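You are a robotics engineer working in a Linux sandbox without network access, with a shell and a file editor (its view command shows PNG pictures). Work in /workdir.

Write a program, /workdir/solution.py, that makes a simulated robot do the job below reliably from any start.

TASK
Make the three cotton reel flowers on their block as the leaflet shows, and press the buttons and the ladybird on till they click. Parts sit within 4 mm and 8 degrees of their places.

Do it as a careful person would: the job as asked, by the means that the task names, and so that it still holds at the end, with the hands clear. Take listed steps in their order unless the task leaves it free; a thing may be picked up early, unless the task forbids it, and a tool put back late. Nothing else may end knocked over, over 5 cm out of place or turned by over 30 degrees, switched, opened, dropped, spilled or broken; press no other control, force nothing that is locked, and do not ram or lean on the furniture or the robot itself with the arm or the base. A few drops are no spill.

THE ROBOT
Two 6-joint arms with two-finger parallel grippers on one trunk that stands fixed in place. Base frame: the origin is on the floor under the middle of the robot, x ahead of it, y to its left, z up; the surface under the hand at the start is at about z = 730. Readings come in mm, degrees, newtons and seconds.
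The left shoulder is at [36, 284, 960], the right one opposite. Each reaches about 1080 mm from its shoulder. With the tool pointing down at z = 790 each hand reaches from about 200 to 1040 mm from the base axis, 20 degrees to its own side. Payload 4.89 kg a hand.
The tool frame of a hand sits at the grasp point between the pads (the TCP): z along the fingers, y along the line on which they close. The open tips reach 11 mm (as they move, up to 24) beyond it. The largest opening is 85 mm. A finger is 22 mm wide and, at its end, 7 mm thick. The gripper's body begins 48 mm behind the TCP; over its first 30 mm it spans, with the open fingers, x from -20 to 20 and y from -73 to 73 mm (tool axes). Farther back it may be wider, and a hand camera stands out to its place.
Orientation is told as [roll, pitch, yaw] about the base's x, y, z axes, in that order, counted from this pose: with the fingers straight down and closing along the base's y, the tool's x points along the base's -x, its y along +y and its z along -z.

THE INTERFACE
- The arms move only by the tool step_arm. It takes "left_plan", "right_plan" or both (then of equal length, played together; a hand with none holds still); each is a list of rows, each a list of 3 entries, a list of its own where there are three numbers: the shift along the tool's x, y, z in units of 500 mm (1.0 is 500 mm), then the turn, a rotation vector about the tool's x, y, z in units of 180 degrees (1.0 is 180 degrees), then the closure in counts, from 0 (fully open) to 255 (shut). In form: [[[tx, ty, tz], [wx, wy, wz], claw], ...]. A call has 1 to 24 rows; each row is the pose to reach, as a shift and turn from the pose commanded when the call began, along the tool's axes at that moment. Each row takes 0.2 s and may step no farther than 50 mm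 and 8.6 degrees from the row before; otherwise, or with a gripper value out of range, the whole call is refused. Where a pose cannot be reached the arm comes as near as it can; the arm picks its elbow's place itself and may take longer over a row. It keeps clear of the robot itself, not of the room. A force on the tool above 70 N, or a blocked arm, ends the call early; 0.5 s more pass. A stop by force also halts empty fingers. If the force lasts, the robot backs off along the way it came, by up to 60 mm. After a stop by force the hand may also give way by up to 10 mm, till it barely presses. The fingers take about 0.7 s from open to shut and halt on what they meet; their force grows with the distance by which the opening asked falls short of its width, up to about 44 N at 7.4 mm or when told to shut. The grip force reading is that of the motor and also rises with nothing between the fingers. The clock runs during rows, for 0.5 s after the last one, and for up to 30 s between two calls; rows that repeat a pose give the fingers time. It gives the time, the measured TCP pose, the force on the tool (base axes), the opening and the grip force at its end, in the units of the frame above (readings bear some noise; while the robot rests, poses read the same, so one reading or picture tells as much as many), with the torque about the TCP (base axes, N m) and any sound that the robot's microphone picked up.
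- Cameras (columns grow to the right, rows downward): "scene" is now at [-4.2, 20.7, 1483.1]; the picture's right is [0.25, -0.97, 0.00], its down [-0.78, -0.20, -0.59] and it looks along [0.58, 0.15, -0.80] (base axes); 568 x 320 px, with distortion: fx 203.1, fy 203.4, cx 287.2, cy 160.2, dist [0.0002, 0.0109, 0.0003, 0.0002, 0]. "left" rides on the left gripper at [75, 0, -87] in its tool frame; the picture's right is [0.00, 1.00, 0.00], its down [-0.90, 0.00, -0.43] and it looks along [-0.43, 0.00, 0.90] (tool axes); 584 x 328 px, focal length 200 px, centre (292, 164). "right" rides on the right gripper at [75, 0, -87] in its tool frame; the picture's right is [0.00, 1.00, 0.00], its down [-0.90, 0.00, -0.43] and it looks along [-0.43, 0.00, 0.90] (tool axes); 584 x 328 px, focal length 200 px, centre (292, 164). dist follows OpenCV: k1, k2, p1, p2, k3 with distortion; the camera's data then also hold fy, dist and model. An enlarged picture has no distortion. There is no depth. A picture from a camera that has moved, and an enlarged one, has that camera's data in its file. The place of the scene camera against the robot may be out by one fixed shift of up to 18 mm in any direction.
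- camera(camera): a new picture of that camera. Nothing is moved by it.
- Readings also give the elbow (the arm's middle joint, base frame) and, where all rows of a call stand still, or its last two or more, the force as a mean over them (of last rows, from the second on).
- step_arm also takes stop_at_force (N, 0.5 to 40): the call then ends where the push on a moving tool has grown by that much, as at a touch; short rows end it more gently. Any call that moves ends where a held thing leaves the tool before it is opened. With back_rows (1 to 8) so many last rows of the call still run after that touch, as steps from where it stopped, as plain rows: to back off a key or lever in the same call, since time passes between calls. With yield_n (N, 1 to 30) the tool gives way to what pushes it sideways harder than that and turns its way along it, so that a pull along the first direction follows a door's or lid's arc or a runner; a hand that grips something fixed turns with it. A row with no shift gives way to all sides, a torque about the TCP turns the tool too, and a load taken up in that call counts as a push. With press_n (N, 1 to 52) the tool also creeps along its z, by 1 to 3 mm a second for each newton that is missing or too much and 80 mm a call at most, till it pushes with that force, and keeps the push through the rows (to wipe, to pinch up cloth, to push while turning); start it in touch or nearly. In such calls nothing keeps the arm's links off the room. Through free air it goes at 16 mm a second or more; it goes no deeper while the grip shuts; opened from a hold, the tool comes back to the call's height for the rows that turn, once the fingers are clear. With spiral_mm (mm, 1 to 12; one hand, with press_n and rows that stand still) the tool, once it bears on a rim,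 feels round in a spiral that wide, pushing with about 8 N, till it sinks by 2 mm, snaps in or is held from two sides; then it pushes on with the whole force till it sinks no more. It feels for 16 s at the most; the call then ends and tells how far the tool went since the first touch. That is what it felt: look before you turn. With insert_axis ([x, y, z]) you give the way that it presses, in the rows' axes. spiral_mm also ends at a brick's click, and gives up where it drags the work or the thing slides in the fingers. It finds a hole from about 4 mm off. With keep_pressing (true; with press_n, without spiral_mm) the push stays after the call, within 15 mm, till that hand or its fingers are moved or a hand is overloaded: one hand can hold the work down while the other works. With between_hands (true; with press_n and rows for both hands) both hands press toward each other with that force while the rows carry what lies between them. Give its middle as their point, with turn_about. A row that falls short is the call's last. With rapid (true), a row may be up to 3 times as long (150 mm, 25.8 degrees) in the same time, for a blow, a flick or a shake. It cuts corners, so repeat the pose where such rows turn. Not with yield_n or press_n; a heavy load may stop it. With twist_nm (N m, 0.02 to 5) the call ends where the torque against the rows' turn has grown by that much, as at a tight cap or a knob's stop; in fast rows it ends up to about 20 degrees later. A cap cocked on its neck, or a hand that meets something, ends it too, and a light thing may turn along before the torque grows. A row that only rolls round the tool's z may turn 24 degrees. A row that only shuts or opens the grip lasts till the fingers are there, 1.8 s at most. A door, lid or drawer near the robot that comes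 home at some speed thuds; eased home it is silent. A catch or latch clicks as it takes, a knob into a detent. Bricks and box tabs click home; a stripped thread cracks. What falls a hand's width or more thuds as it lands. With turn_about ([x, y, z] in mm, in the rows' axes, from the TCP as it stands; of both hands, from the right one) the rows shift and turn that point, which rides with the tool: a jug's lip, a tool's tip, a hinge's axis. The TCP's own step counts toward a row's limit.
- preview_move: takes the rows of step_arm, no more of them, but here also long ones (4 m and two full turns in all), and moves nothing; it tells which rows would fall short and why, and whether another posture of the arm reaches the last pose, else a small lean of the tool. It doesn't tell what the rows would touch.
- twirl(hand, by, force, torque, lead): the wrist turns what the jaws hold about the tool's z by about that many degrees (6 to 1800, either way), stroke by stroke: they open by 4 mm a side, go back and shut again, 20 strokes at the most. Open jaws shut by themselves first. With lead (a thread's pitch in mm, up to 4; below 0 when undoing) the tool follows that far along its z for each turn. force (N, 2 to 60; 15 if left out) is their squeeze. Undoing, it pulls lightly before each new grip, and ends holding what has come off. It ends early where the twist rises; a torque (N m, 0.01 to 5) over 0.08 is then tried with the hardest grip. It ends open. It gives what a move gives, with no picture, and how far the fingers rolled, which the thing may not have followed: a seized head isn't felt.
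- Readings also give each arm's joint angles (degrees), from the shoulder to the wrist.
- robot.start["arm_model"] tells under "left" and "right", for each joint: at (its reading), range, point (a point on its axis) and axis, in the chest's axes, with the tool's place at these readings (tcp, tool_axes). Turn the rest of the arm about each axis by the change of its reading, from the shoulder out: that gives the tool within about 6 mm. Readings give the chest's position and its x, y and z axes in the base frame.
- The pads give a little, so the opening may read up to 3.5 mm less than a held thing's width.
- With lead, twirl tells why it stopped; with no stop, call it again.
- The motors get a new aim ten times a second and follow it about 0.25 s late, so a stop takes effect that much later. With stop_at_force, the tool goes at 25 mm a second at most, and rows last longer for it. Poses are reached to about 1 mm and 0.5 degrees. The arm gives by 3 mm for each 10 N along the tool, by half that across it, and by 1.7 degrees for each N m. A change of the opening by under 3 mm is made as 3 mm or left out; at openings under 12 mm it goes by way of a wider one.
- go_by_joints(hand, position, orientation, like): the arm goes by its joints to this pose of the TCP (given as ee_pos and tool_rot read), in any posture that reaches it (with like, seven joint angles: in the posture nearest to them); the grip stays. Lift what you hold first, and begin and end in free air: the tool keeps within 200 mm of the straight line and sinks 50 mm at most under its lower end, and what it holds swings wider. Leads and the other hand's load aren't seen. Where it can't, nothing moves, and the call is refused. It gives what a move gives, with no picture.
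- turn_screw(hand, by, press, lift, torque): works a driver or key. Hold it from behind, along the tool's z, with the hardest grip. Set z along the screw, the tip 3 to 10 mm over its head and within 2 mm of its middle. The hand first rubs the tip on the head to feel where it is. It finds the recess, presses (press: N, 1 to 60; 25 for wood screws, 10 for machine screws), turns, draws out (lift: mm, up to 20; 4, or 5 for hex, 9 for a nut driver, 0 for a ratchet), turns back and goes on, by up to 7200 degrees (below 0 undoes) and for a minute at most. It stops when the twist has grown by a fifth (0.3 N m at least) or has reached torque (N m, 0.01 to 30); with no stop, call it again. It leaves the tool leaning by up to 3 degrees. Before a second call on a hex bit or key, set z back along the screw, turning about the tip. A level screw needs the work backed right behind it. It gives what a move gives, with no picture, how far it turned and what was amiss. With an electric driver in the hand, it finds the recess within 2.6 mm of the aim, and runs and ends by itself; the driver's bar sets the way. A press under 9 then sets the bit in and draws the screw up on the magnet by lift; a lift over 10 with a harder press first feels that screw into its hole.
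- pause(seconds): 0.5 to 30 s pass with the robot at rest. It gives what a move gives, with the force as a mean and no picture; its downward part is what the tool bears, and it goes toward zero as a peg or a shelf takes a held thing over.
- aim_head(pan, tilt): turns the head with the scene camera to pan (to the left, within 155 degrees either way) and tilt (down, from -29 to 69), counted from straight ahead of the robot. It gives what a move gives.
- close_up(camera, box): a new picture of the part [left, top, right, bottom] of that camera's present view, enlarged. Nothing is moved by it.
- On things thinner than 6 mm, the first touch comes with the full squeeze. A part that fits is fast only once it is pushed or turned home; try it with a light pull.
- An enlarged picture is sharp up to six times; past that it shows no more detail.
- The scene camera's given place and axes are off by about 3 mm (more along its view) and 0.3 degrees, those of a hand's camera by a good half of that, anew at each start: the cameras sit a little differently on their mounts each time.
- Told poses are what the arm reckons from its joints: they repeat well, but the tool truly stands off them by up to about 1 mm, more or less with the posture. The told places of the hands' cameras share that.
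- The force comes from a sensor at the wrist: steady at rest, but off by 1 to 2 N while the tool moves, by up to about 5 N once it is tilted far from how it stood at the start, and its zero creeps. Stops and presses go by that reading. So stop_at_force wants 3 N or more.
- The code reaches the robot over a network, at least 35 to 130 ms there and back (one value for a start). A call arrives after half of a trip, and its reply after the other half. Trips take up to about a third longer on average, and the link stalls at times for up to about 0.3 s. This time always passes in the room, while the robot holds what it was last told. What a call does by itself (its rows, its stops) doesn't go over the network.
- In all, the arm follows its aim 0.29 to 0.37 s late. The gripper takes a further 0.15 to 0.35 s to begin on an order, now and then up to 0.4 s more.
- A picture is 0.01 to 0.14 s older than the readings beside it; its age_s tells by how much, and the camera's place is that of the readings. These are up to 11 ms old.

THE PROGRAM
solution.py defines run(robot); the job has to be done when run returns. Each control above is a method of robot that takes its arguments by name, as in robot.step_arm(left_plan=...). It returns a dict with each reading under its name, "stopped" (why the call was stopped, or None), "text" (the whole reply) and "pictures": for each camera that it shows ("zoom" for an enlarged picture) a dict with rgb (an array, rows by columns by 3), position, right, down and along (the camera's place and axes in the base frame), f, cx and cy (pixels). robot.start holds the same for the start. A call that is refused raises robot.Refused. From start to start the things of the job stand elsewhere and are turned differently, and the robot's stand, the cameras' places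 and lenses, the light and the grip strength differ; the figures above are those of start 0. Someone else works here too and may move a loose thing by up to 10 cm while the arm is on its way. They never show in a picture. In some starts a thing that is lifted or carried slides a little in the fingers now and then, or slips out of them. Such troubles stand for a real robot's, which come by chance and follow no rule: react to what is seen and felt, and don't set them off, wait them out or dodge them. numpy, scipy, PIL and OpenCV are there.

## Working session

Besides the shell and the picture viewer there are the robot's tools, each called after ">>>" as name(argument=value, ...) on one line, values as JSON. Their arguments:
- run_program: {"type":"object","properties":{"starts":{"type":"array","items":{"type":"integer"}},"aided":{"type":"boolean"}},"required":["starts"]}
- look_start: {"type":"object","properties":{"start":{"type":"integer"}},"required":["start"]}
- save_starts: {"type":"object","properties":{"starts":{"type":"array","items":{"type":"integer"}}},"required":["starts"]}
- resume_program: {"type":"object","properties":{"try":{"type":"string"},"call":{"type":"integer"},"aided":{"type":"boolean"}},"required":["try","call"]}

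Start 0 reads:
clock: 0.0
left_ee_pos: [522.1, 204.0, 1053.6]
left_tool_rot: [0.0, 0.0, 0.0]
left_contact_force: [0.0, 0.0, 0.0]
left_wrist_torque: [0.0, 0.0, 0.0]
left_opening: 85.0
left_gripper_force: 0.1
left_joint angles: [9.8, 1.4, 0.0, 101.8, 103.2, 90.0, 9.8]
left_elbow: [68.9, 411.0, 1384.9]
right_ee_pos: [564.4, -216.1, 994.5]
right_tool_rot: [0.0, 0.0, 0.0]
right_contact_force: [0.0, 0.0, 0.0]
right_wrist_torque: [0.0, 0.0, 0.0]
right_opening: 85.0
right_gripper_force: 0.0
right_joint angles: [7.7, 8.5, 0.0, 103.1, 111.5, 90.0, 7.8]
right_elbow: [121.0, -405.0, 1380.0]
chest position: [0.1, 0.0, 960.1]
chest axes: [[1.0, 0.0, 0.0], [0.0, 1.0, 0.0], [0.0, 0.0, 1.0]]
head pan, tilt: [14.2, 53.5]
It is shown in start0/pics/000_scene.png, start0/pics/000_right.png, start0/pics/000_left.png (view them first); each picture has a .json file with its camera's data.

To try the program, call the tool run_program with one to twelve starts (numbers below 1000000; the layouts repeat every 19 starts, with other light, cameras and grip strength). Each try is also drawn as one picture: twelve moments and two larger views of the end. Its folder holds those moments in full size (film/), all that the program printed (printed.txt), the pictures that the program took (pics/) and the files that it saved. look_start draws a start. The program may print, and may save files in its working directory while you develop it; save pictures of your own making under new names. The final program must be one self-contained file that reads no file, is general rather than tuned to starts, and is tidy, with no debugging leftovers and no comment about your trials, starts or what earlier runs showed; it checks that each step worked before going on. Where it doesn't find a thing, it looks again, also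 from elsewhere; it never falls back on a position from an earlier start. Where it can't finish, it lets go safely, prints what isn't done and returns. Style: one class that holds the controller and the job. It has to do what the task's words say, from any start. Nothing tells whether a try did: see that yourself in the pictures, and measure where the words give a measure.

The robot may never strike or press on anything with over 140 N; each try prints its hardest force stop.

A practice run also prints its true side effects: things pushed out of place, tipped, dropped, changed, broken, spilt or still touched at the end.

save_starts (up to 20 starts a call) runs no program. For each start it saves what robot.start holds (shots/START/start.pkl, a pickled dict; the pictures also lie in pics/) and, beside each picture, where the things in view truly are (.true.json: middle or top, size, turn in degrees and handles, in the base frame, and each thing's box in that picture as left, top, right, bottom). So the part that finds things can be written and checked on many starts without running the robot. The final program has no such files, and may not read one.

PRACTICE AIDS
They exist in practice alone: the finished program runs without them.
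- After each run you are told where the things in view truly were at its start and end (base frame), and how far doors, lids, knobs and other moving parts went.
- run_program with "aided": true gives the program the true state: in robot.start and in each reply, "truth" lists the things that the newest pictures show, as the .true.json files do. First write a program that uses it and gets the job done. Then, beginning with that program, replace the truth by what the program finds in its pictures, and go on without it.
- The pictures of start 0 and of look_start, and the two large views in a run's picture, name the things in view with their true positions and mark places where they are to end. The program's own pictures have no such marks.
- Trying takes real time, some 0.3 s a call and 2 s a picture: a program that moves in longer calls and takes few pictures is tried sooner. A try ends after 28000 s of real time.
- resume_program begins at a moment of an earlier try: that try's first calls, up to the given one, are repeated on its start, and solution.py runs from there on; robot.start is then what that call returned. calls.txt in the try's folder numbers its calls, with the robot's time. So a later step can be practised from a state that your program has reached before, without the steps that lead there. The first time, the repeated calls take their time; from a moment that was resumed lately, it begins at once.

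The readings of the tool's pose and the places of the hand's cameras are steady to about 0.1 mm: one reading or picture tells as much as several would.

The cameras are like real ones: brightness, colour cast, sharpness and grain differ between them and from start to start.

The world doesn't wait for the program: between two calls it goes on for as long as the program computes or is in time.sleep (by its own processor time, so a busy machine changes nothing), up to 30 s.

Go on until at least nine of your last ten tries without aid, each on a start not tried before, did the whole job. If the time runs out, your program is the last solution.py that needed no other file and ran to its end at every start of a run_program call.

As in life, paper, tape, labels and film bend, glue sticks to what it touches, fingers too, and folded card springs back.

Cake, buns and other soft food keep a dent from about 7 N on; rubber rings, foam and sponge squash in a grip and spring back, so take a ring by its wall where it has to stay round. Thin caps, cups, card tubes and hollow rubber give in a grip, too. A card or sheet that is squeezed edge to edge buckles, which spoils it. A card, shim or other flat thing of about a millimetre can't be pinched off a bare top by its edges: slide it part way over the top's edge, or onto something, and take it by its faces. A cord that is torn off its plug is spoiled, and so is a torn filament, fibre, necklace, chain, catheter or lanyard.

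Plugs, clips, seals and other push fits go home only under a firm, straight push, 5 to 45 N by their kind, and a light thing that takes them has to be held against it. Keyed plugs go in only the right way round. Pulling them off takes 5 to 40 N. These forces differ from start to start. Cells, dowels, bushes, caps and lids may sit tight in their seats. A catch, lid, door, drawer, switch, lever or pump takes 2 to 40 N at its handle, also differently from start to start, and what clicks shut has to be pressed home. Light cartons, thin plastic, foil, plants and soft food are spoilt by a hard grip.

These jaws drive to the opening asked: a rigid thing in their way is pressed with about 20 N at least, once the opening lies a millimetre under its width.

```bash
cd /workdir; ls -laR . | head -50; cat start0/pics/*.json; nproc; free -g
```

```text
.:
total 16
drwxr-xr-x  4 agent agent 4096 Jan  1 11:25 .
drwxr-xr-x 22 root  root  4096 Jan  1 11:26 ..
drwxr-xr-x  2 agent agent 4096 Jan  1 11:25 pics
drwxr-xr-x  3 agent agent 4096 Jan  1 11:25 start0

./pics:
total 8
drwxr-xr-x 2 agent agent 4096 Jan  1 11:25 .
drwxr-xr-x 4 agent agent 4096 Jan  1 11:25 ..

./start0:
total 12
drwxr-xr-x 3 agent agent 4096 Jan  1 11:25 .
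drwxr-xr-x 4 agent agent 4096 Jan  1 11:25 ..
drwxr-xr-x 2 agent agent 4096 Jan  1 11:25 pics

./start0/pics:
total 820
drwxr-xr-x 2 agent agent   4096 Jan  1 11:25 .
drwxr-xr-x 3 agent agent   4096 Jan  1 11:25 ..
-rw-r--r-- 1 agent agent    189 Jan  1  1970 000_left.json
-rw-r--r-- 1 agent agent 299095 Jan  1  1970 000_left.png
-rw-r--r-- 1 agent agent    193 Jan  1  1970 000_right.json
-rw-r--r-- 1 agent agent 248723 Jan  1  1970 000_right.png
-rw-r--r-- 1 agent agent    270 Jan  1  1970 000_scene.json
-rw-r--r-- 1 agent agent 263406 Jan  1  1970 000_scene.png
{"position": [447.2, 203.2, 1141.1], "right": [0.0008, 1.0, 0.0], "down": [0.903, -0.0008, 0.4296], "along": [0.4296, -0.0003, -0.903], "f": 200.1, "cx": 292.0, "cy": 164.0, "age_s": 0.046}{"position": [489.0, -215.6, 1082.5], "right": [0.0008, 1.0, 0.0006], "down": [0.9028, -0.001, 0.4301], "along": [0.4301, 0.0002, -0.9028], "f": 200.1, "cx": 292.0, "cy": 164.0, "age_s": 0.033}{"position": [-4.2, 20.7, 1483.1], "right": [0.2452, -0.9695, 0.0], "down": [-0.7792, -0.1971, -0.595], "along": [0.5769, 0.1459, -0.8037], "f": 203.1, "cx": 287.2, "cy": 160.2, "fy": 203.4, "dist": [0.0002, 0.0109, 0.0003, 0.0002, 0], "model": "radial", "age_s": 0.042}2
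               total        used        free      shared  buff/cache   available
Mem:               3           0           3           0           0           3
Swap:              0           0           0
```

View /workdir/start0/pics/000_scene.png

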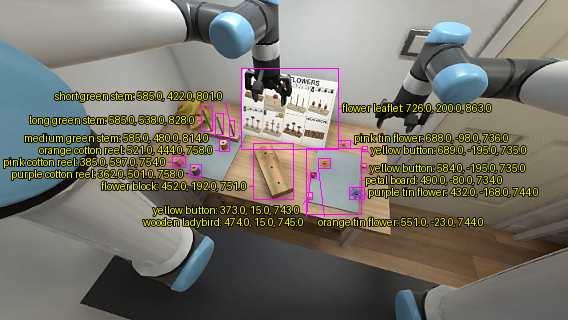

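View /workdir/start0/pics/000_right.png

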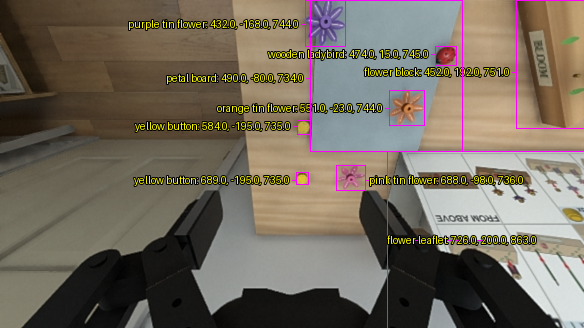

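View /workdir/start0/pics/000_left.png

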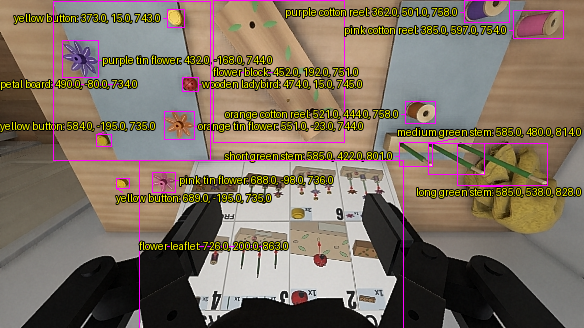

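>>> save_starts(starts=[0,1,2,3,4,5,6,7,8,9,10,11,12,13,14,15,16,17,18])

```text
shots/0: start.pkl, pics/000_scene.true.json, pics/000_right.true.json, pics/000_left.true.json
shots/1: start.pkl, pics/000_scene.true.json, pics/000_right.true.json, pics/000_left.true.json
shots/2: start.pkl, pics/000_scene.true.json, pics/000_right.true.json, pics/000_left.true.json
shots/3: start.pkl, pics/000_scene.true.json, pics/000_right.true.json, pics/000_left.true.json
shots/4: start.pkl, pics/000_scene.true.json, pics/000_right.true.json, pics/000_left.true.json
shots/5: start.pkl, pics/000_scene.true.json, pics/000_right.true.json, pics/000_left.true.json
shots/6: start.pkl, pics/000_scene.true.json, pics/000_right.true.json, pics/000_left.true.json
shots/7: start.pkl, pics/000_scene.true.json, pics/000_right.true.json, pics/000_left.true.json
shots/8: start.pkl, pics/000_scene.true.json, pics/000_right.true.json, pics/000_left.true.json
shots/9: start.pkl, pics/000_scene.true.json, pics/000_right.true.json, pics/000_left.true.json
shots/10: start.pkl, pics/000_scene.true.json, pics/000_right.true.json, pics/000_left.true.json
shots/11: start.pkl, pics/000_scene.true.json, pics/000_right.true.json, pics/000_left.true.json
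shots/12: start.pkl, pics/000_scene.true.json, pics/000_right.true.json, pics/000_left.true.json
shots/13: start.pkl, pics/000_scene.true.json, pics/000_right.true.json, pics/000_left.true.json
shots/14: start.pkl, pics/000_scene.true.json, pics/000_right.true.json, pics/000_left.true.json
shots/15: start.pkl, pics/000_scene.true.json, pics/000_right.true.json, pics/000_left.true.json
shots/16: start.pkl, pics/000_scene.true.json, pics/000_right.true.json, pics/000_left.true.json
shots/17: start.pkl, pics/000_scene.true.json, pics/000_right.true.json, pics/000_left.true.json
shots/18: start.pkl, pics/000_scene.true.json, pics/000_right.true.json, pics/000_left.true.json
```

```bash
cd /workdir; ls -R shots | head -30; cat shots/0/pics/000_scene.true.json; python3 -c "
import pickle
d=pickle.load(open('shots/0/start.pkl','rb'))
for k,v in d.items():
    if k!='pictures': print(k,':',v)
print(d['pictures'].keys(), d['pictures']['scene'].keys())
"; python3 -V; pip list 2>/dev/null
```

```text
shots:
0
1
10
11
12
13
14
15
16
17
18
2
3
4
5
6
7
8
9

shots/0:
pics
start.pkl

shots/0/pics:
000_left.json
000_left.png
000_left.true.json
000_right.json
{"time_s": 0.0, "things": [{"name": "flower block", "centre": [452.0, 192.0, 751.0], "size": [250.0, 88.0, 42.0], "yaw": 37.0, "tilt": 0, "foot_top_z": [730.0, 772.0], "box": [253, 143, 293, 199]}, {"name": "short green stem", "centre": [585.0, 422.0, 801.0], "size": [8.0, 8.0, 114.0], "yaw": 90.0, "tilt": 0, "foot_top_z": [744.0, 858.0], "box": [229, 120, 234, 136]}, {"name": "pink cotton reel", "centre": [385.0, 597.0, 754.0], "size": [32.0, 30.0, 40.0], "yaw": 36.0, "tilt": 18, "foot_top_z": [728.0, 779.0], "box": [172, 156, 185, 167]}, {"name": "pink tin flower", "centre": [688.0, -98.0, 736.0], "size": [58.0, 52.0, 12.0], "yaw":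 -139.0, "tilt": 0, "foot_top_z": [730.0, 742.0], "box": [338, 140, 350, 148]}, {"name": "long green stem", "centre": [585.0, 538.0, 828.0], "size": [8.0, 8.0, 169.0], "yaw": 90.0, "tilt": 0, "foot_top_z": [744.0, 913.0], "box": [201, 106, 212, 131]}, {"name": "purple cotton reel", "centre": [362.0, 501.0, 758.0], "size": [32.0, 30.0, 40.0], "yaw": -24.0, "tilt": 0, "foot_top_z": [738.0, 778.0], "box": [190, 164, 201, 176]}, {"name": "purple tin flower", "centre": [432.0, -168.0, 744.0], "size": [58.0, 58.0, 12.0], "yaw": -97.0, "tilt": 0, "foot_top_z": [738.0, 750.0], "box": [349, 187, 364, 199]}, {"name": "medium green stem", "centre": [585.0, 480.0, 814.0], "size": [8.0, 8.0, 141.0], "yaw": 90.0, "tilt": 0, "foot_top_z": [744.0, 885.0], "box": [215, 113, 223, 134]}, {"name": "orange cotton reel", "centre": [521.0, 444.0, 758.0], "size": [32.0, 30.0, 40.0], "yaw": 92.0, "tilt": 0, "foot_top_z": [738.0, 778.0], "box": [219, 139, 229, 151]}, {"name": "orange tin flower", "centre": [551.0, -23.0, 744.0], "size": [56.0, 57.0, 12.0], "yaw": -15.0, "tilt": 0, "foot_top_z": [738.0, 750.0], "box": [318, 158, 330, 168]}, {"name": "yellow button", "centre": [373.0, 15.0, 743.0], "size": [22.0, 22.0, 11.0], "yaw": -180.0, "tilt": 0, "foot_top_z": [738.0, 749.0], "box": [306, 192, 312, 199]}, {"name": "yellow button", "centre": [689.0, -195.0, 735.0], "size": [22.0, 22.0, 11.0], "yaw": 102.0, "tilt": 0, "foot_top_z": [730.0, 741.0], "box": [362, 146, 367, 151]}, {"name": "yellow button", "centre": [584.0, -195.0, 735.0], "size": [22.0, 22.0, 11.0], "yaw": 44.0, "tilt": 0, "foot_top_z": [730.0, 741.0], "box": [361, 163, 366, 168]}, {"name": "wooden ladybird", "centre": [474.0, 15.0, 745.0], "size": [25.0, 28.0, 15.0], "yaw": 38.0, "tilt": 0, "foot_top_z": [738.0, 753.0], "box": [310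, 172, 316, 178]}, {"name": "petal board", "centre": [490.0, -80.0, 734.0], "size": [200.0, 280.0, 8.0], "yaw": -90.0, "tilt": 0, "foot_top_z": [730.0, 738.0], "box": [306, 148, 361, 214]}, {"name": "flower leaflet", "centre": [726.0, 200.0, 863.0], "size": [420.0, 193.0, 265.0], "yaw": -90.0, "tilt": 0, "foot_top_z": [730.0, 995.0], "box": [241, 68, 338, 149]}]}stopped : None
text : clock: 0.0
left_ee_pos: [522.1, 204.0, 1053.6]
left_tool_rot: [0.0, 0.0, 0.0]
left_contact_force: [0.0, 0.0, 0.0]
left_wrist_torque: [0.0, 0.0, 0.0]
left_opening: 85.0
left_gripper_force: 0.1
left_joint angles: [9.8, 1.4, 0.0, 101.8, 103.2, 90.0, 9.8]
left_elbow: [68.9, 411.0, 1384.9]
right_ee_pos: [564.4, -216.1, 994.5]
right_tool_rot: [0.0, 0.0, 0.0]
right_contact_force: [0.0, 0.0, 0.0]
right_wrist_torque: [0.0, 0.0, 0.0]
right_opening: 85.0
right_gripper_force: 0.0
right_joint angles: [7.7, 8.5, 0.0, 103.1, 111.5, 90.0, 7.8]
right_elbow: [121.0, -405.0, 1380.0]
chest position: [0.1, 0.0, 960.1]
chest axes: [[1.0, 0.0, 0.0], [0.0, 1.0, 0.0], [0.0, 0.0, 1.0]]
head pan, tilt: [14.2, 53.5]
clock : 0.0
left_ee_pos : [522.1, 204.0, 1053.6]
left_tool_rot : [0.0, 0.0, 0.0]
left_contact_force : [0.0, 0.0, 0.0]
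left_wrist_torque : [0.0, 0.0, 0.0]
left_opening : 85.0
left_gripper_force : 0.1
left_joint angles : [9.8, 1.4, 0.0, 101.8, 103.2, 90.0, 9.8]
left_elbow : [68.9, 411.0, 1384.9]
right_ee_pos : [564.4, -216.1, 994.5]
right_tool_rot : [0.0, 0.0, 0.0]
right_contact_force : [0.0, 0.0, 0.0]
right_wrist_torque : [0.0, 0.0, 0.0]
right_opening : 85.0
right_gripper_force : 0.0
right_joint angles : [7.7, 8.5, 0.0, 103.1, 111.5, 90.0, 7.8]
right_elbow : [121.0, -405.0, 1380.0]
chest position : [0.1, 0.0, 960.1]
chest axes : [[1.0, 0.0, 0.0], [0.0, 1.0, 0.0], [0.0, 0.0, 1.0]]
head pan, tilt : [14.2, 53.5]
arm_model : {'left': {'at': [9.8, 1.39, 0.0, 101.76, 103.16, 90.0, 9.8], 'range': [[-170.0, 170.0], [-95.0, 112.0], [0.0, 0.0], [2.0, 164.0], [-66.0, 273.0], [-170.0, 170.0], [-175.0, 175.0]], 'point': [[60.0, 420.0, 0.0], [36.5, 284.0, 0.0], [36.5, 284.0, 0.0], [68.9, 411.4, 424.9], [445.1, 346.3, 335.7], [423.5, 221.2, 335.7], [522.0, 204.2, 235.7]], 'axis': [[0.0, 0.0, -1.0], [0.1703, 0.9854, 0.0], [0.0, 0.0, 0.0], [0.1703, 0.9854, 0.0], [-0.1703, -0.9854, 0.0], [0.9854, -0.1703, 0.0003], [-0.0002, 0.0001, 1.0]], 'slides': [False, False, False, False, False, False, False], 'tcp': [522.1, 204.2, 93.7], 'tool_axes': [[-1.0, 0.0001, -0.0002], [0.0001, 1.0, -0.0001], [0.0002, -0.0001, -1.0]]}, 'right': {'at': [7.74, 8.46, 0.0, 103.06, 111.55, 89.99, 7.75], 'range': [[-170.0, 170.0], [-95.0, 112.0], [0.0, 0.0], [2.0, 164.0], [-66.0, 273.0], [-170.0, 170.0], [-175.0, 175.0]], 'point': [[60.0, -420.0, 0.0], [41.4, -283.3, 0.0], [41.4, -283.3, 0.0], [121.0, -404.6, 420.4], [482.4, -355.5, 276.6], [465.3, -229.7, 276.6], [564.4, -216.2, 176.6]], 'axis': [[0.0, 0.0, 1.0], [-0.1347, 0.9909, 0.0], [0.0, 0.0, 0.0], [-0.1347, 0.9909, 0.0], [0.1347, -0.9909, 0.0], [-0.9909, -0.1347, -0.0005], [0.0004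, 0.0002, -1.0]], 'slides': [False, False, False, False, False, False, False], 'tcp': [564.5, -216.1, 34.6], 'tool_axes': [[-1.0, 0.0002, -0.0004], [0.0002, 1.0, 0.0002], [0.0004, 0.0002, -1.0]]}}
dict_keys(['scene', 'right', 'left']) dict_keys(['position', 'right', 'down', 'along', 'f', 'cx', 'cy', 'fy', 'dist', 'model', 'age_s', 'rgb'])
Python 3.13.15
```

```bash
cd /workdir; python3 -c "
import json,pickle
for s in range(19):
    print('=== start',s)
    d=pickle.load(open(f'shots/{s}/start.pkl','rb'))
    print(d['left_ee_pos'],d['right_ee_pos'],d['left_tool_rot'],d['right_tool_rot'],d['chest position'],d['head pan, tilt'], d['pictures']['scene']['rgb'].shape, d['pictures']['scene']['f'], d['pictures']['left']['rgb'].shape,d['pictures']['left']['f'])
    T={}
    for c in ['scene','left','right']:
        for t in json.load(open(f'shots/{s}/pics/000_{c}.true.json'))['things']:
            T[(t['name'],tuple(t['centre']))]=t
    for k in sorted(T):
        t=T[k]; print('  ',t['name'],t['centre'],t['size'],t['yaw'],t['tilt'],t['foot_top_z'])
" > all_truth.txt; head -130 all_truth.txt; python3 -c "import cv2,scipy,numpy;print(cv2.__version__,scipy.__version__,numpy.__version__)"; python3 -c "import matplotlib"
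```

```text
=== start 0
[522.1, 204.0, 1053.6] [564.4, -216.1, 994.5] [0.0, 0.0, 0.0] [0.0, 0.0, 0.0] [0.1, 0.0, 960.1] [14.2, 53.5] (320, 568, 3) 203.1 (328, 584, 3) 200.1
   flower block [452.0, 192.0, 751.0] [250.0, 88.0, 42.0] 37.0 0 [730.0, 772.0]
   flower leaflet [726.0, 200.0, 863.0] [420.0, 193.0, 265.0] -90.0 0 [730.0, 995.0]
   long green stem [585.0, 538.0, 828.0] [8.0, 8.0, 169.0] 90.0 0 [744.0, 913.0]
   medium green stem [585.0, 480.0, 814.0] [8.0, 8.0, 141.0] 90.0 0 [744.0, 885.0]
   orange cotton reel [521.0, 444.0, 758.0] [32.0, 30.0, 40.0] 92.0 0 [738.0, 778.0]
   orange tin flower [551.0, -23.0, 744.0] [56.0, 57.0, 12.0] -15.0 0 [738.0, 750.0]
   petal board [490.0, -80.0, 734.0] [200.0, 280.0, 8.0] -90.0 0 [730.0, 738.0]
   pink cotton reel [385.0, 597.0, 754.0] [32.0, 30.0, 40.0] 36.0 18 [728.0, 779.0]
   pink tin flower [688.0, -98.0, 736.0] [58.0, 52.0, 12.0] -139.0 0 [730.0, 742.0]
   purple cotton reel [362.0, 501.0, 758.0] [32.0, 30.0, 40.0] -24.0 0 [738.0, 778.0]
   purple tin flower [432.0, -168.0, 744.0] [58.0, 58.0, 12.0] -97.0 0 [738.0, 750.0]
   short green stem [585.0, 422.0, 801.0] [8.0, 8.0, 114.0] 90.0 0 [744.0, 858.0]
   wooden ladybird [474.0, 15.0, 745.0] [25.0, 28.0, 15.0] 38.0 0 [738.0, 753.0]
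   yellow button [373.0, 15.0, 743.0] [22.0, 22.0, 11.0] -180.0 0 [738.0, 749.0]
   yellow button [584.0, -195.0, 735.0] [22.0, 22.0, 11.0] 44.0 0 [730.0, 741.0]
   yellow button [689.0, -195.0, 735.0] [22.0, 22.0, 11.0] 102.0 0 [730.0, 741.0]
=== start 1
[635.6, 211.9, 1033.6] [642.2, -315.5, 1049.6] [0.0, 0.0, 0.0] [0.0, 0.0, 0.0] [0.0, -0.0, 959.9] [11.3, 53.9] (320, 568, 3) 230.3 (328, 584, 3) 200.1
   flower block [465.0, 153.0, 751.0] [250.0, 88.0, 42.0] -98.0 0 [730.0, 772.0]
   flower leaflet [717.0, 147.0, 863.0] [420.0, 193.0, 265.0] -89.0 0 [730.0, 995.0]
   long green stem [568.0, 482.0, 828.0] [8.0, 8.0, 169.0] 91.0 0 [744.0, 913.0]
   medium green stem [569.0, 424.0, 814.0] [8.0, 8.0, 141.0] 91.0 0 [744.0, 885.0]
   orange cotton reel [354.0, 391.0, 758.0] [32.0, 30.0, 40.0] -158.0 0 [738.0, 778.0]
   orange tin flower [563.0, -53.0, 744.0] [56.0, 57.0, 12.0] -110.0 0 [738.0, 750.0]
   pink cotton reel [518.0, 442.0, 758.0] [32.0, 30.0, 40.0] 85.0 0 [738.0, 778.0]
   pink tin flower [635.0, -229.0, 742.0] [58.0, 52.0, 12.0] -8.0 21 [725.0, 760.0]
   purple cotton reel [505.0, 493.0, 758.0] [32.0, 30.0, 40.0] 77.0 0 [738.0, 778.0]
   purple tin flower [507.0, -244.0, 742.0] [58.0, 58.0, 12.0] -148.0 20 [722.0, 761.0]
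   short green stem [570.0, 366.0, 801.0] [8.0, 8.0, 114.0] 91.0 0 [744.0, 858.0]
   stem board [474.0, 422.0, 747.0] [200.0, 280.0, 34.0] -89.0 0 [730.0, 764.0]
   wooden ladybird [432.0, -32.0, 743.0] [25.0, 28.0, 15.0] 61.0 28 [728.0, 757.0]
   yellow button [367.0, -73.0, 743.0] [22.0, 22.0, 11.0] 59.0 0 [738.0, 749.0]
   yellow button [560.0, -123.0, 743.0] [22.0, 22.0, 11.0] -130.0 0 [738.0, 749.0]
   yellow button [611.0, -115.0, 743.0] [22.0, 22.0, 11.0] -97.0 0 [738.0, 749.0]
=== start 2
[545.6, 130.1, 1060.9] [535.3, -311.0, 987.3] [0.0, 0.0, 0.1] [0.0, 0.0, 0.1] [-0.1, 0.1, 960.0] [9.6, 52.3] (320, 568, 3) 213.2 (328, 584, 3) 200.1
   flower block [508.0, 80.0, 751.0] [250.0, 88.0, 42.0] 33.0 0 [730.0, 772.0]
   flower leaflet [776.0, 100.0, 863.0] [420.0, 193.0, 265.0] -90.0 0 [730.0, 995.0]
   long green stem [635.0, 438.0, 828.0] [8.0, 8.0, 169.0] 90.0 0 [744.0, 913.0]
   medium green stem [635.0, 380.0, 814.0] [8.0, 8.0, 141.0] 90.0 0 [744.0, 885.0]
   orange cotton reel [530.0, 456.0, 758.0] [32.0, 30.0, 40.0] 100.0 0 [738.0, 778.0]
   orange tin flower [625.0, -131.0, 744.0] [56.0, 57.0, 12.0] 90.0 0 [738.0, 750.0]
   petal board [540.0, -180.0, 734.0] [200.0, 280.0, 8.0] -90.0 0 [730.0, 738.0]
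   pink cotton reel [553.0, 401.0, 758.0] [32.0, 30.0, 40.0] -46.0 0 [738.0, 778.0]
   pink tin flower [656.0, -293.0, 740.0] [58.0, 52.0, 12.0] 178.0 16 [727.0, 753.0]
   purple cotton reel [561.0, 526.0, 750.0] [32.0, 30.0, 40.0] 171.0 0 [730.0, 770.0]
   purple tin flower [507.0, -265.0, 744.0] [58.0, 58.0, 12.0] 62.0 0 [738.0, 750.0]
   short green stem [635.0, 322.0, 801.0] [8.0, 8.0, 114.0] 90.0 0 [744.0, 858.0]
   wooden ladybird [465.0, -75.0, 743.0] [25.0, 28.0, 15.0] -169.0 34 [728.0, 759.0]
   yellow button [385.0, -74.0, 735.0] [22.0, 22.0, 11.0] -80.0 0 [730.0, 741.0]
   yellow button [470.0, -142.0, 743.0] [22.0, 22.0, 11.0] -147.0 0 [738.0, 749.0]
   yellow button [721.0, -179.0, 735.0] [22.0, 22.0, 11.0] -68.0 0 [730.0, 741.0]
=== start 3
[566.7, 239.2, 1020.9] [559.0, -242.8, 1001.0] [0.0, 0.0, 0.0] [0.0, -0.1, -0.1] [0.0, 0.2, 960.0] [19.0, 52.0] (320, 568, 3) 221.9 (328, 584, 3) 200.1
   flower block [556.0, 203.0, 751.0] [250.0, 88.0, 42.0] 104.0 0 [730.0, 772.0]
   flower leaflet [776.0, 200.0, 863.0] [420.0, 193.0, 265.0] -90.0 0 [730.0, 995.0]
   long green stem [635.0, 538.0, 828.0] [8.0, 8.0, 169.0] 90.0 0 [744.0, 913.0]
   medium green stem [635.0, 480.0, 814.0] [8.0, 8.0, 141.0] 90.0 0 [744.0, 885.0]
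   orange cotton reel [462.0, 628.0, 750.0] [32.0, 30.0, 40.0] -24.0 0 [730.0, 770.0]
   orange tin flower [561.0, -34.0, 744.0] [56.0, 57.0, 12.0] -113.0 0 [738.0, 750.0]
   petal board [540.0, -80.0, 734.0] [200.0, 280.0, 8.0] -90.0 0 [730.0, 738.0]
   pink cotton reel [551.0, 616.0, 745.0] [32.0, 30.0, 40.0] 168.0 90 [730.0, 760.0]
   pink tin flower [591.0, -184.0, 743.0] [58.0, 52.0, 12.0] 5.0 24 [726.0, 760.0]
   purple cotton reel [407.0, 534.0, 758.0] [32.0, 30.0, 40.0] 49.0 0 [738.0, 778.0]
   purple tin flower [449.0, -76.0, 744.0] [58.0, 58.0, 12.0] 31.0 0 [738.0, 750.0]
   short green stem [635.0, 422.0, 801.0] [8.0, 8.0, 114.0] 90.0 0 [744.0, 858.0]
   wooden ladybird [634.0, 27.0, 743.0] [25.0, 28.0, 15.0] 85.0 28 [730.0, 756.0]
   yellow button [424.0, -185.0, 741.0] [22.0, 22.0, 11.0] 93.0 40 [730.0, 753.0]
   yellow button [451.0, 12.0, 743.0] [22.0, 22.0, 11.0] -67.0 0 [738.0, 749.0]
   yellow button [633.0, -58.0, 743.0] [22.0, 22.0, 11.0] -168.0 0 [738.0, 749.0]
=== start 4
[554.5, 81.1, 1053.3] [560.4, -495.6, 983.3] [0.0, 0.0, 0.1] [0.0, 0.1, 0.0] [-0.1, -0.2, 960.1] [13.5, 56.7] (320, 568, 3) 216.6 (328, 584, 3) 200.1
   flower block [407.0, 110.0, 751.0] [250.0, 88.0, 42.0] 130.0 0 [730.0, 772.0]
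   flower leaflet [676.0, 100.0, 863.0] [420.0, 193.0, 265.0] -90.0 0 [730.0, 995.0]
   long green stem [535.0, 438.0, 828.0] [8.0, 8.0, 169.0] 90.0 0 [744.0, 913.0]
   medium green stem [535.0, 380.0, 814.0] [8.0, 8.0, 141.0] 90.0 0 [744.0, 885.0]
   orange cotton reel [326.0, 435.0, 758.0] [32.0, 30.0, 40.0] -119.0 0 [738.0, 778.0]
   orange tin flower [313.0, -107.0, 744.0] [56.0, 57.0, 12.0] 51.0 0 [738.0, 750.0]
   petal board [440.0, -180.0, 734.0] [200.0, 280.0, 8.0] -90.0 0 [730.0, 738.0]
   pink cotton reel [426.0, 523.0, 750.0] [32.0, 30.0, 40.0] 44.0 0 [730.0, 770.0]
   pink tin flower [588.0, -171.0, 742.0] [58.0, 52.0, 12.0] -46.0 19 [723.0, 760.0]
   purple cotton reel [326.0, 497.0, 754.0] [32.0, 30.0, 40.0] -55.0 17 [728.0, 779.0]
   purple tin flower [569.0, -276.0, 744.0] [58.0, 58.0, 12.0] 63.0 0 [738.0, 750.0]
   short green stem [535.0, 322.0, 801.0] [8.0, 8.0, 114.0] 90.0 0 [744.0, 858.0]
   wooden ladybird [470.0, -74.0, 743.0] [25.0, 28.0, 15.0] -128.0 36 [726.0, 760.0]
   yellow button [385.0, -165.0, 743.0] [22.0, 22.0, 11.0] -80.0 0 [738.0, 749.0]
   yellow button [419.0, -75.0, 741.0] [22.0, 22.0, 11.0] 168.0 41 [728.0, 754.0]
   yellow button [425.0, -294.0, 735.0] [22.0, 22.0, 11.0] -90.0 0 [730.0, 741.0]
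=== start 5
[631.5, 164.6, 1074.6] [645.2, -477.7, 1078.0] [0.0, 0.0, 0.0] [-0.1, 0.0, 0.0] [-0.1, 0.2, 960.0] [11.9, 57.5] (320, 568, 3) 227.8 (328, 584, 3) 200.1
   flower block [435.0, 120.0, 751.0] [250.0, 88.0, 42.0] -105.0 0 [730.0, 772.0]
   flower leaflet [676.0, 100.0, 863.0] [420.0, 193.0, 265.0] -90.0 0 [730.0, 995.0]
   long green stem [535.0, 438.0, 828.0] [8.0, 8.0, 169.0] 90.0 0 [744.0, 913.0]
   medium green stem [535.0, 380.0, 814.0] [8.0, 8.0, 141.0] 90.0 0 [744.0, 885.0]
   orange cotton reel [489.0, 364.0, 758.0] [32.0, 30.0, 40.0] 121.0 0 [738.0, 778.0]
   orange tin flower [525.0, -131.0, 744.0] [56.0, 57.0, 12.0] 90.0 0 [738.0, 750.0]
   pink cotton reel [312.0, 420.0, 758.0] [32.0, 30.0, 40.0] 137.0 0 [738.0, 778.0]
   pink tin flower [624.0, -184.0, 736.0] [58.0, 52.0, 12.0] -178.0 0 [730.0, 742.0]
   purple cotton reel [370.0, 436.0, 758.0] [32.0, 30.0, 40.0] 48.0 0 [738.0, 778.0]
   purple tin flower [515.0, -237.0, 744.0] [58.0, 58.0, 12.0] 15.0 0 [738.0, 750.0]
   short green stem [535.0, 322.0, 801.0] [8.0, 8.0, 114.0] 90.0 0 [744.0, 858.0]
   stem board [440.0, 380.0, 747.0] [200.0, 280.0, 34.0] -90.0 0 [730.0, 764.0]
   wooden ladybird [293.0, -165.0, 743.0] [25.0, 28.0, 15.0] 180.0 31 [730.0, 756.0]
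   yellow button [319.0, -75.0, 741.0] [22.0, 22.0, 11.0] 160.0 40 [727.0, 754.0]
   yellow button [399.0, -197.0, 743.0] [22.0, 22.0, 11.0] 89.0 0 [738.0, 749.0]
   yellow button [619.0, -281.0, 735.0] [22.0, 22.0, 11.0] 82.0 0 [730.0, 741.0]
=== start 6
[550.5, 101.4, 1027.7] [521.3, -473.3, 1008.8] [0.0, 0.0, 0.0] [0.0, 0.1, 0.0] [0.0, 0.0, 959.7] [8.7, 55.6] (320, 568, 3) 205.5 (328, 584, 3) 200.1
   flower block [472.0, 66.0, 751.0] [250.0, 88.0, 42.0] -95.0 0 [730.0, 772.0]
   flower leaflet [726.0, 50.0, 863.0] [420.0, 193.0, 265.0] -90.0 0 [730.0, 995.0]
   long green stem [585.0, 388.0, 828.0] [8.0, 8.0, 169.0] 90.0 0 [744.0, 913.0]
   medium green stem [585.0, 330.0, 814.0] [8.0, 8.0, 141.0] 90.0 0 [744.0, 885.0]
   orange cotton reel [493.0, 318.0, 758.0] [32.0, 30.0, 40.0] -97.0 0 [738.0, 778.0]
   orange tin flower [575.0, -181.0, 744.0] [56.0, 57.0, 12.0] 90.0 0 [738.0, 750.0]
   petal board [490.0, -230.0, 734.0] [200.0, 280.0, 8.0] -90.0 0 [730.0, 738.0]
   pink cotton reel [490.0, 388.0, 758.0] [32.0, 30.0, 40.0] 48.0 0 [738.0, 778.0]
   pink tin flower [633.0, -281.0, 743.0] [58.0, 52.0, 12.0] 125.0 23 [723.0, 763.0]
   purple cotton reel [394.0, 407.0, 758.0] [32.0, 30.0, 40.0] 3.0 0 [738.0, 778.0]
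   purple tin flower [366.0, -237.0, 744.0] [58.0, 58.0, 12.0] -125.0 0 [738.0, 750.0]
   short green stem [585.0, 272.0, 801.0] [8.0, 8.0, 114.0] 90.0 0 [744.0, 858.0]
   wooden ladybird [553.0, -120.0, 742.0] [25.0, 28.0, 15.0] 32.0 23 [728.0, 756.0]
   yellow button [387.0, -145.0, 743.0] [22.0, 22.0, 11.0] -63.0 0 [738.0, 749.0]
   yellow button [444.0, -201.0, 743.0] [22.0, 22.0, 11.0] -106.0 0 [738.0, 749.0]
   yellow button [459.0, -349.0, 735.0] [22.0, 22.0, 11.0] -95.0 0 [730.0, 741.0]
=== start 7
[592.5, 167.1, 1041.8] [717.2, -302.6, 994.6] [0.0, 0.0, 0.0] [0.0, -0.1, 0.1] [-0.1, 0.0, 960.2] [7.6, 52.6] (320, 568, 3) 248.4 (328, 584, 3) 200.1
   flower block [512.0, 250.0, 751.0] [250.0, 88.0, 42.0] 172.0 0 [730.0, 772.0]
   flower leaflet [776.0, 150.0, 863.0] [420.0, 193.0, 265.0] -90.0 0 [730.0, 995.0]
4.12.0 1.16.1 2.3.5Traceback (most recent call last):
  File "<string>", line 1, in <module>
    import matplotlib
ModuleNotFoundError: No module named 'matplotlib'
```

```bash
cd /workdir; python3 -c "
import pickle,cv2,numpy as np
ims=[]
for s in range(19):
    d=pickle.load(open(f'shots/{s}/start.pkl','rb'))
    im=d['pictures']['scene']['rgb'][:,:,::-1].copy()
    im=cv2.resize(im,(568,320))
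    cv2.putText(im,str(s),(5,25),0,0.8,(0,255,255),2)
    ims.append(im)
ims.append(ims[0]*0);ims.append(ims[0]*0)
cv2.imwrite('pics/m1.png',np.vstack([np.hstack(ims[i*3:i*3+3]) for i in range(4)]))
cv2.imwrite('pics/m2.png',np.vstack([np.hstack(ims[i*3:i*3+3]) for i in range(4,7)]))
"
```

```text
(no output)
```

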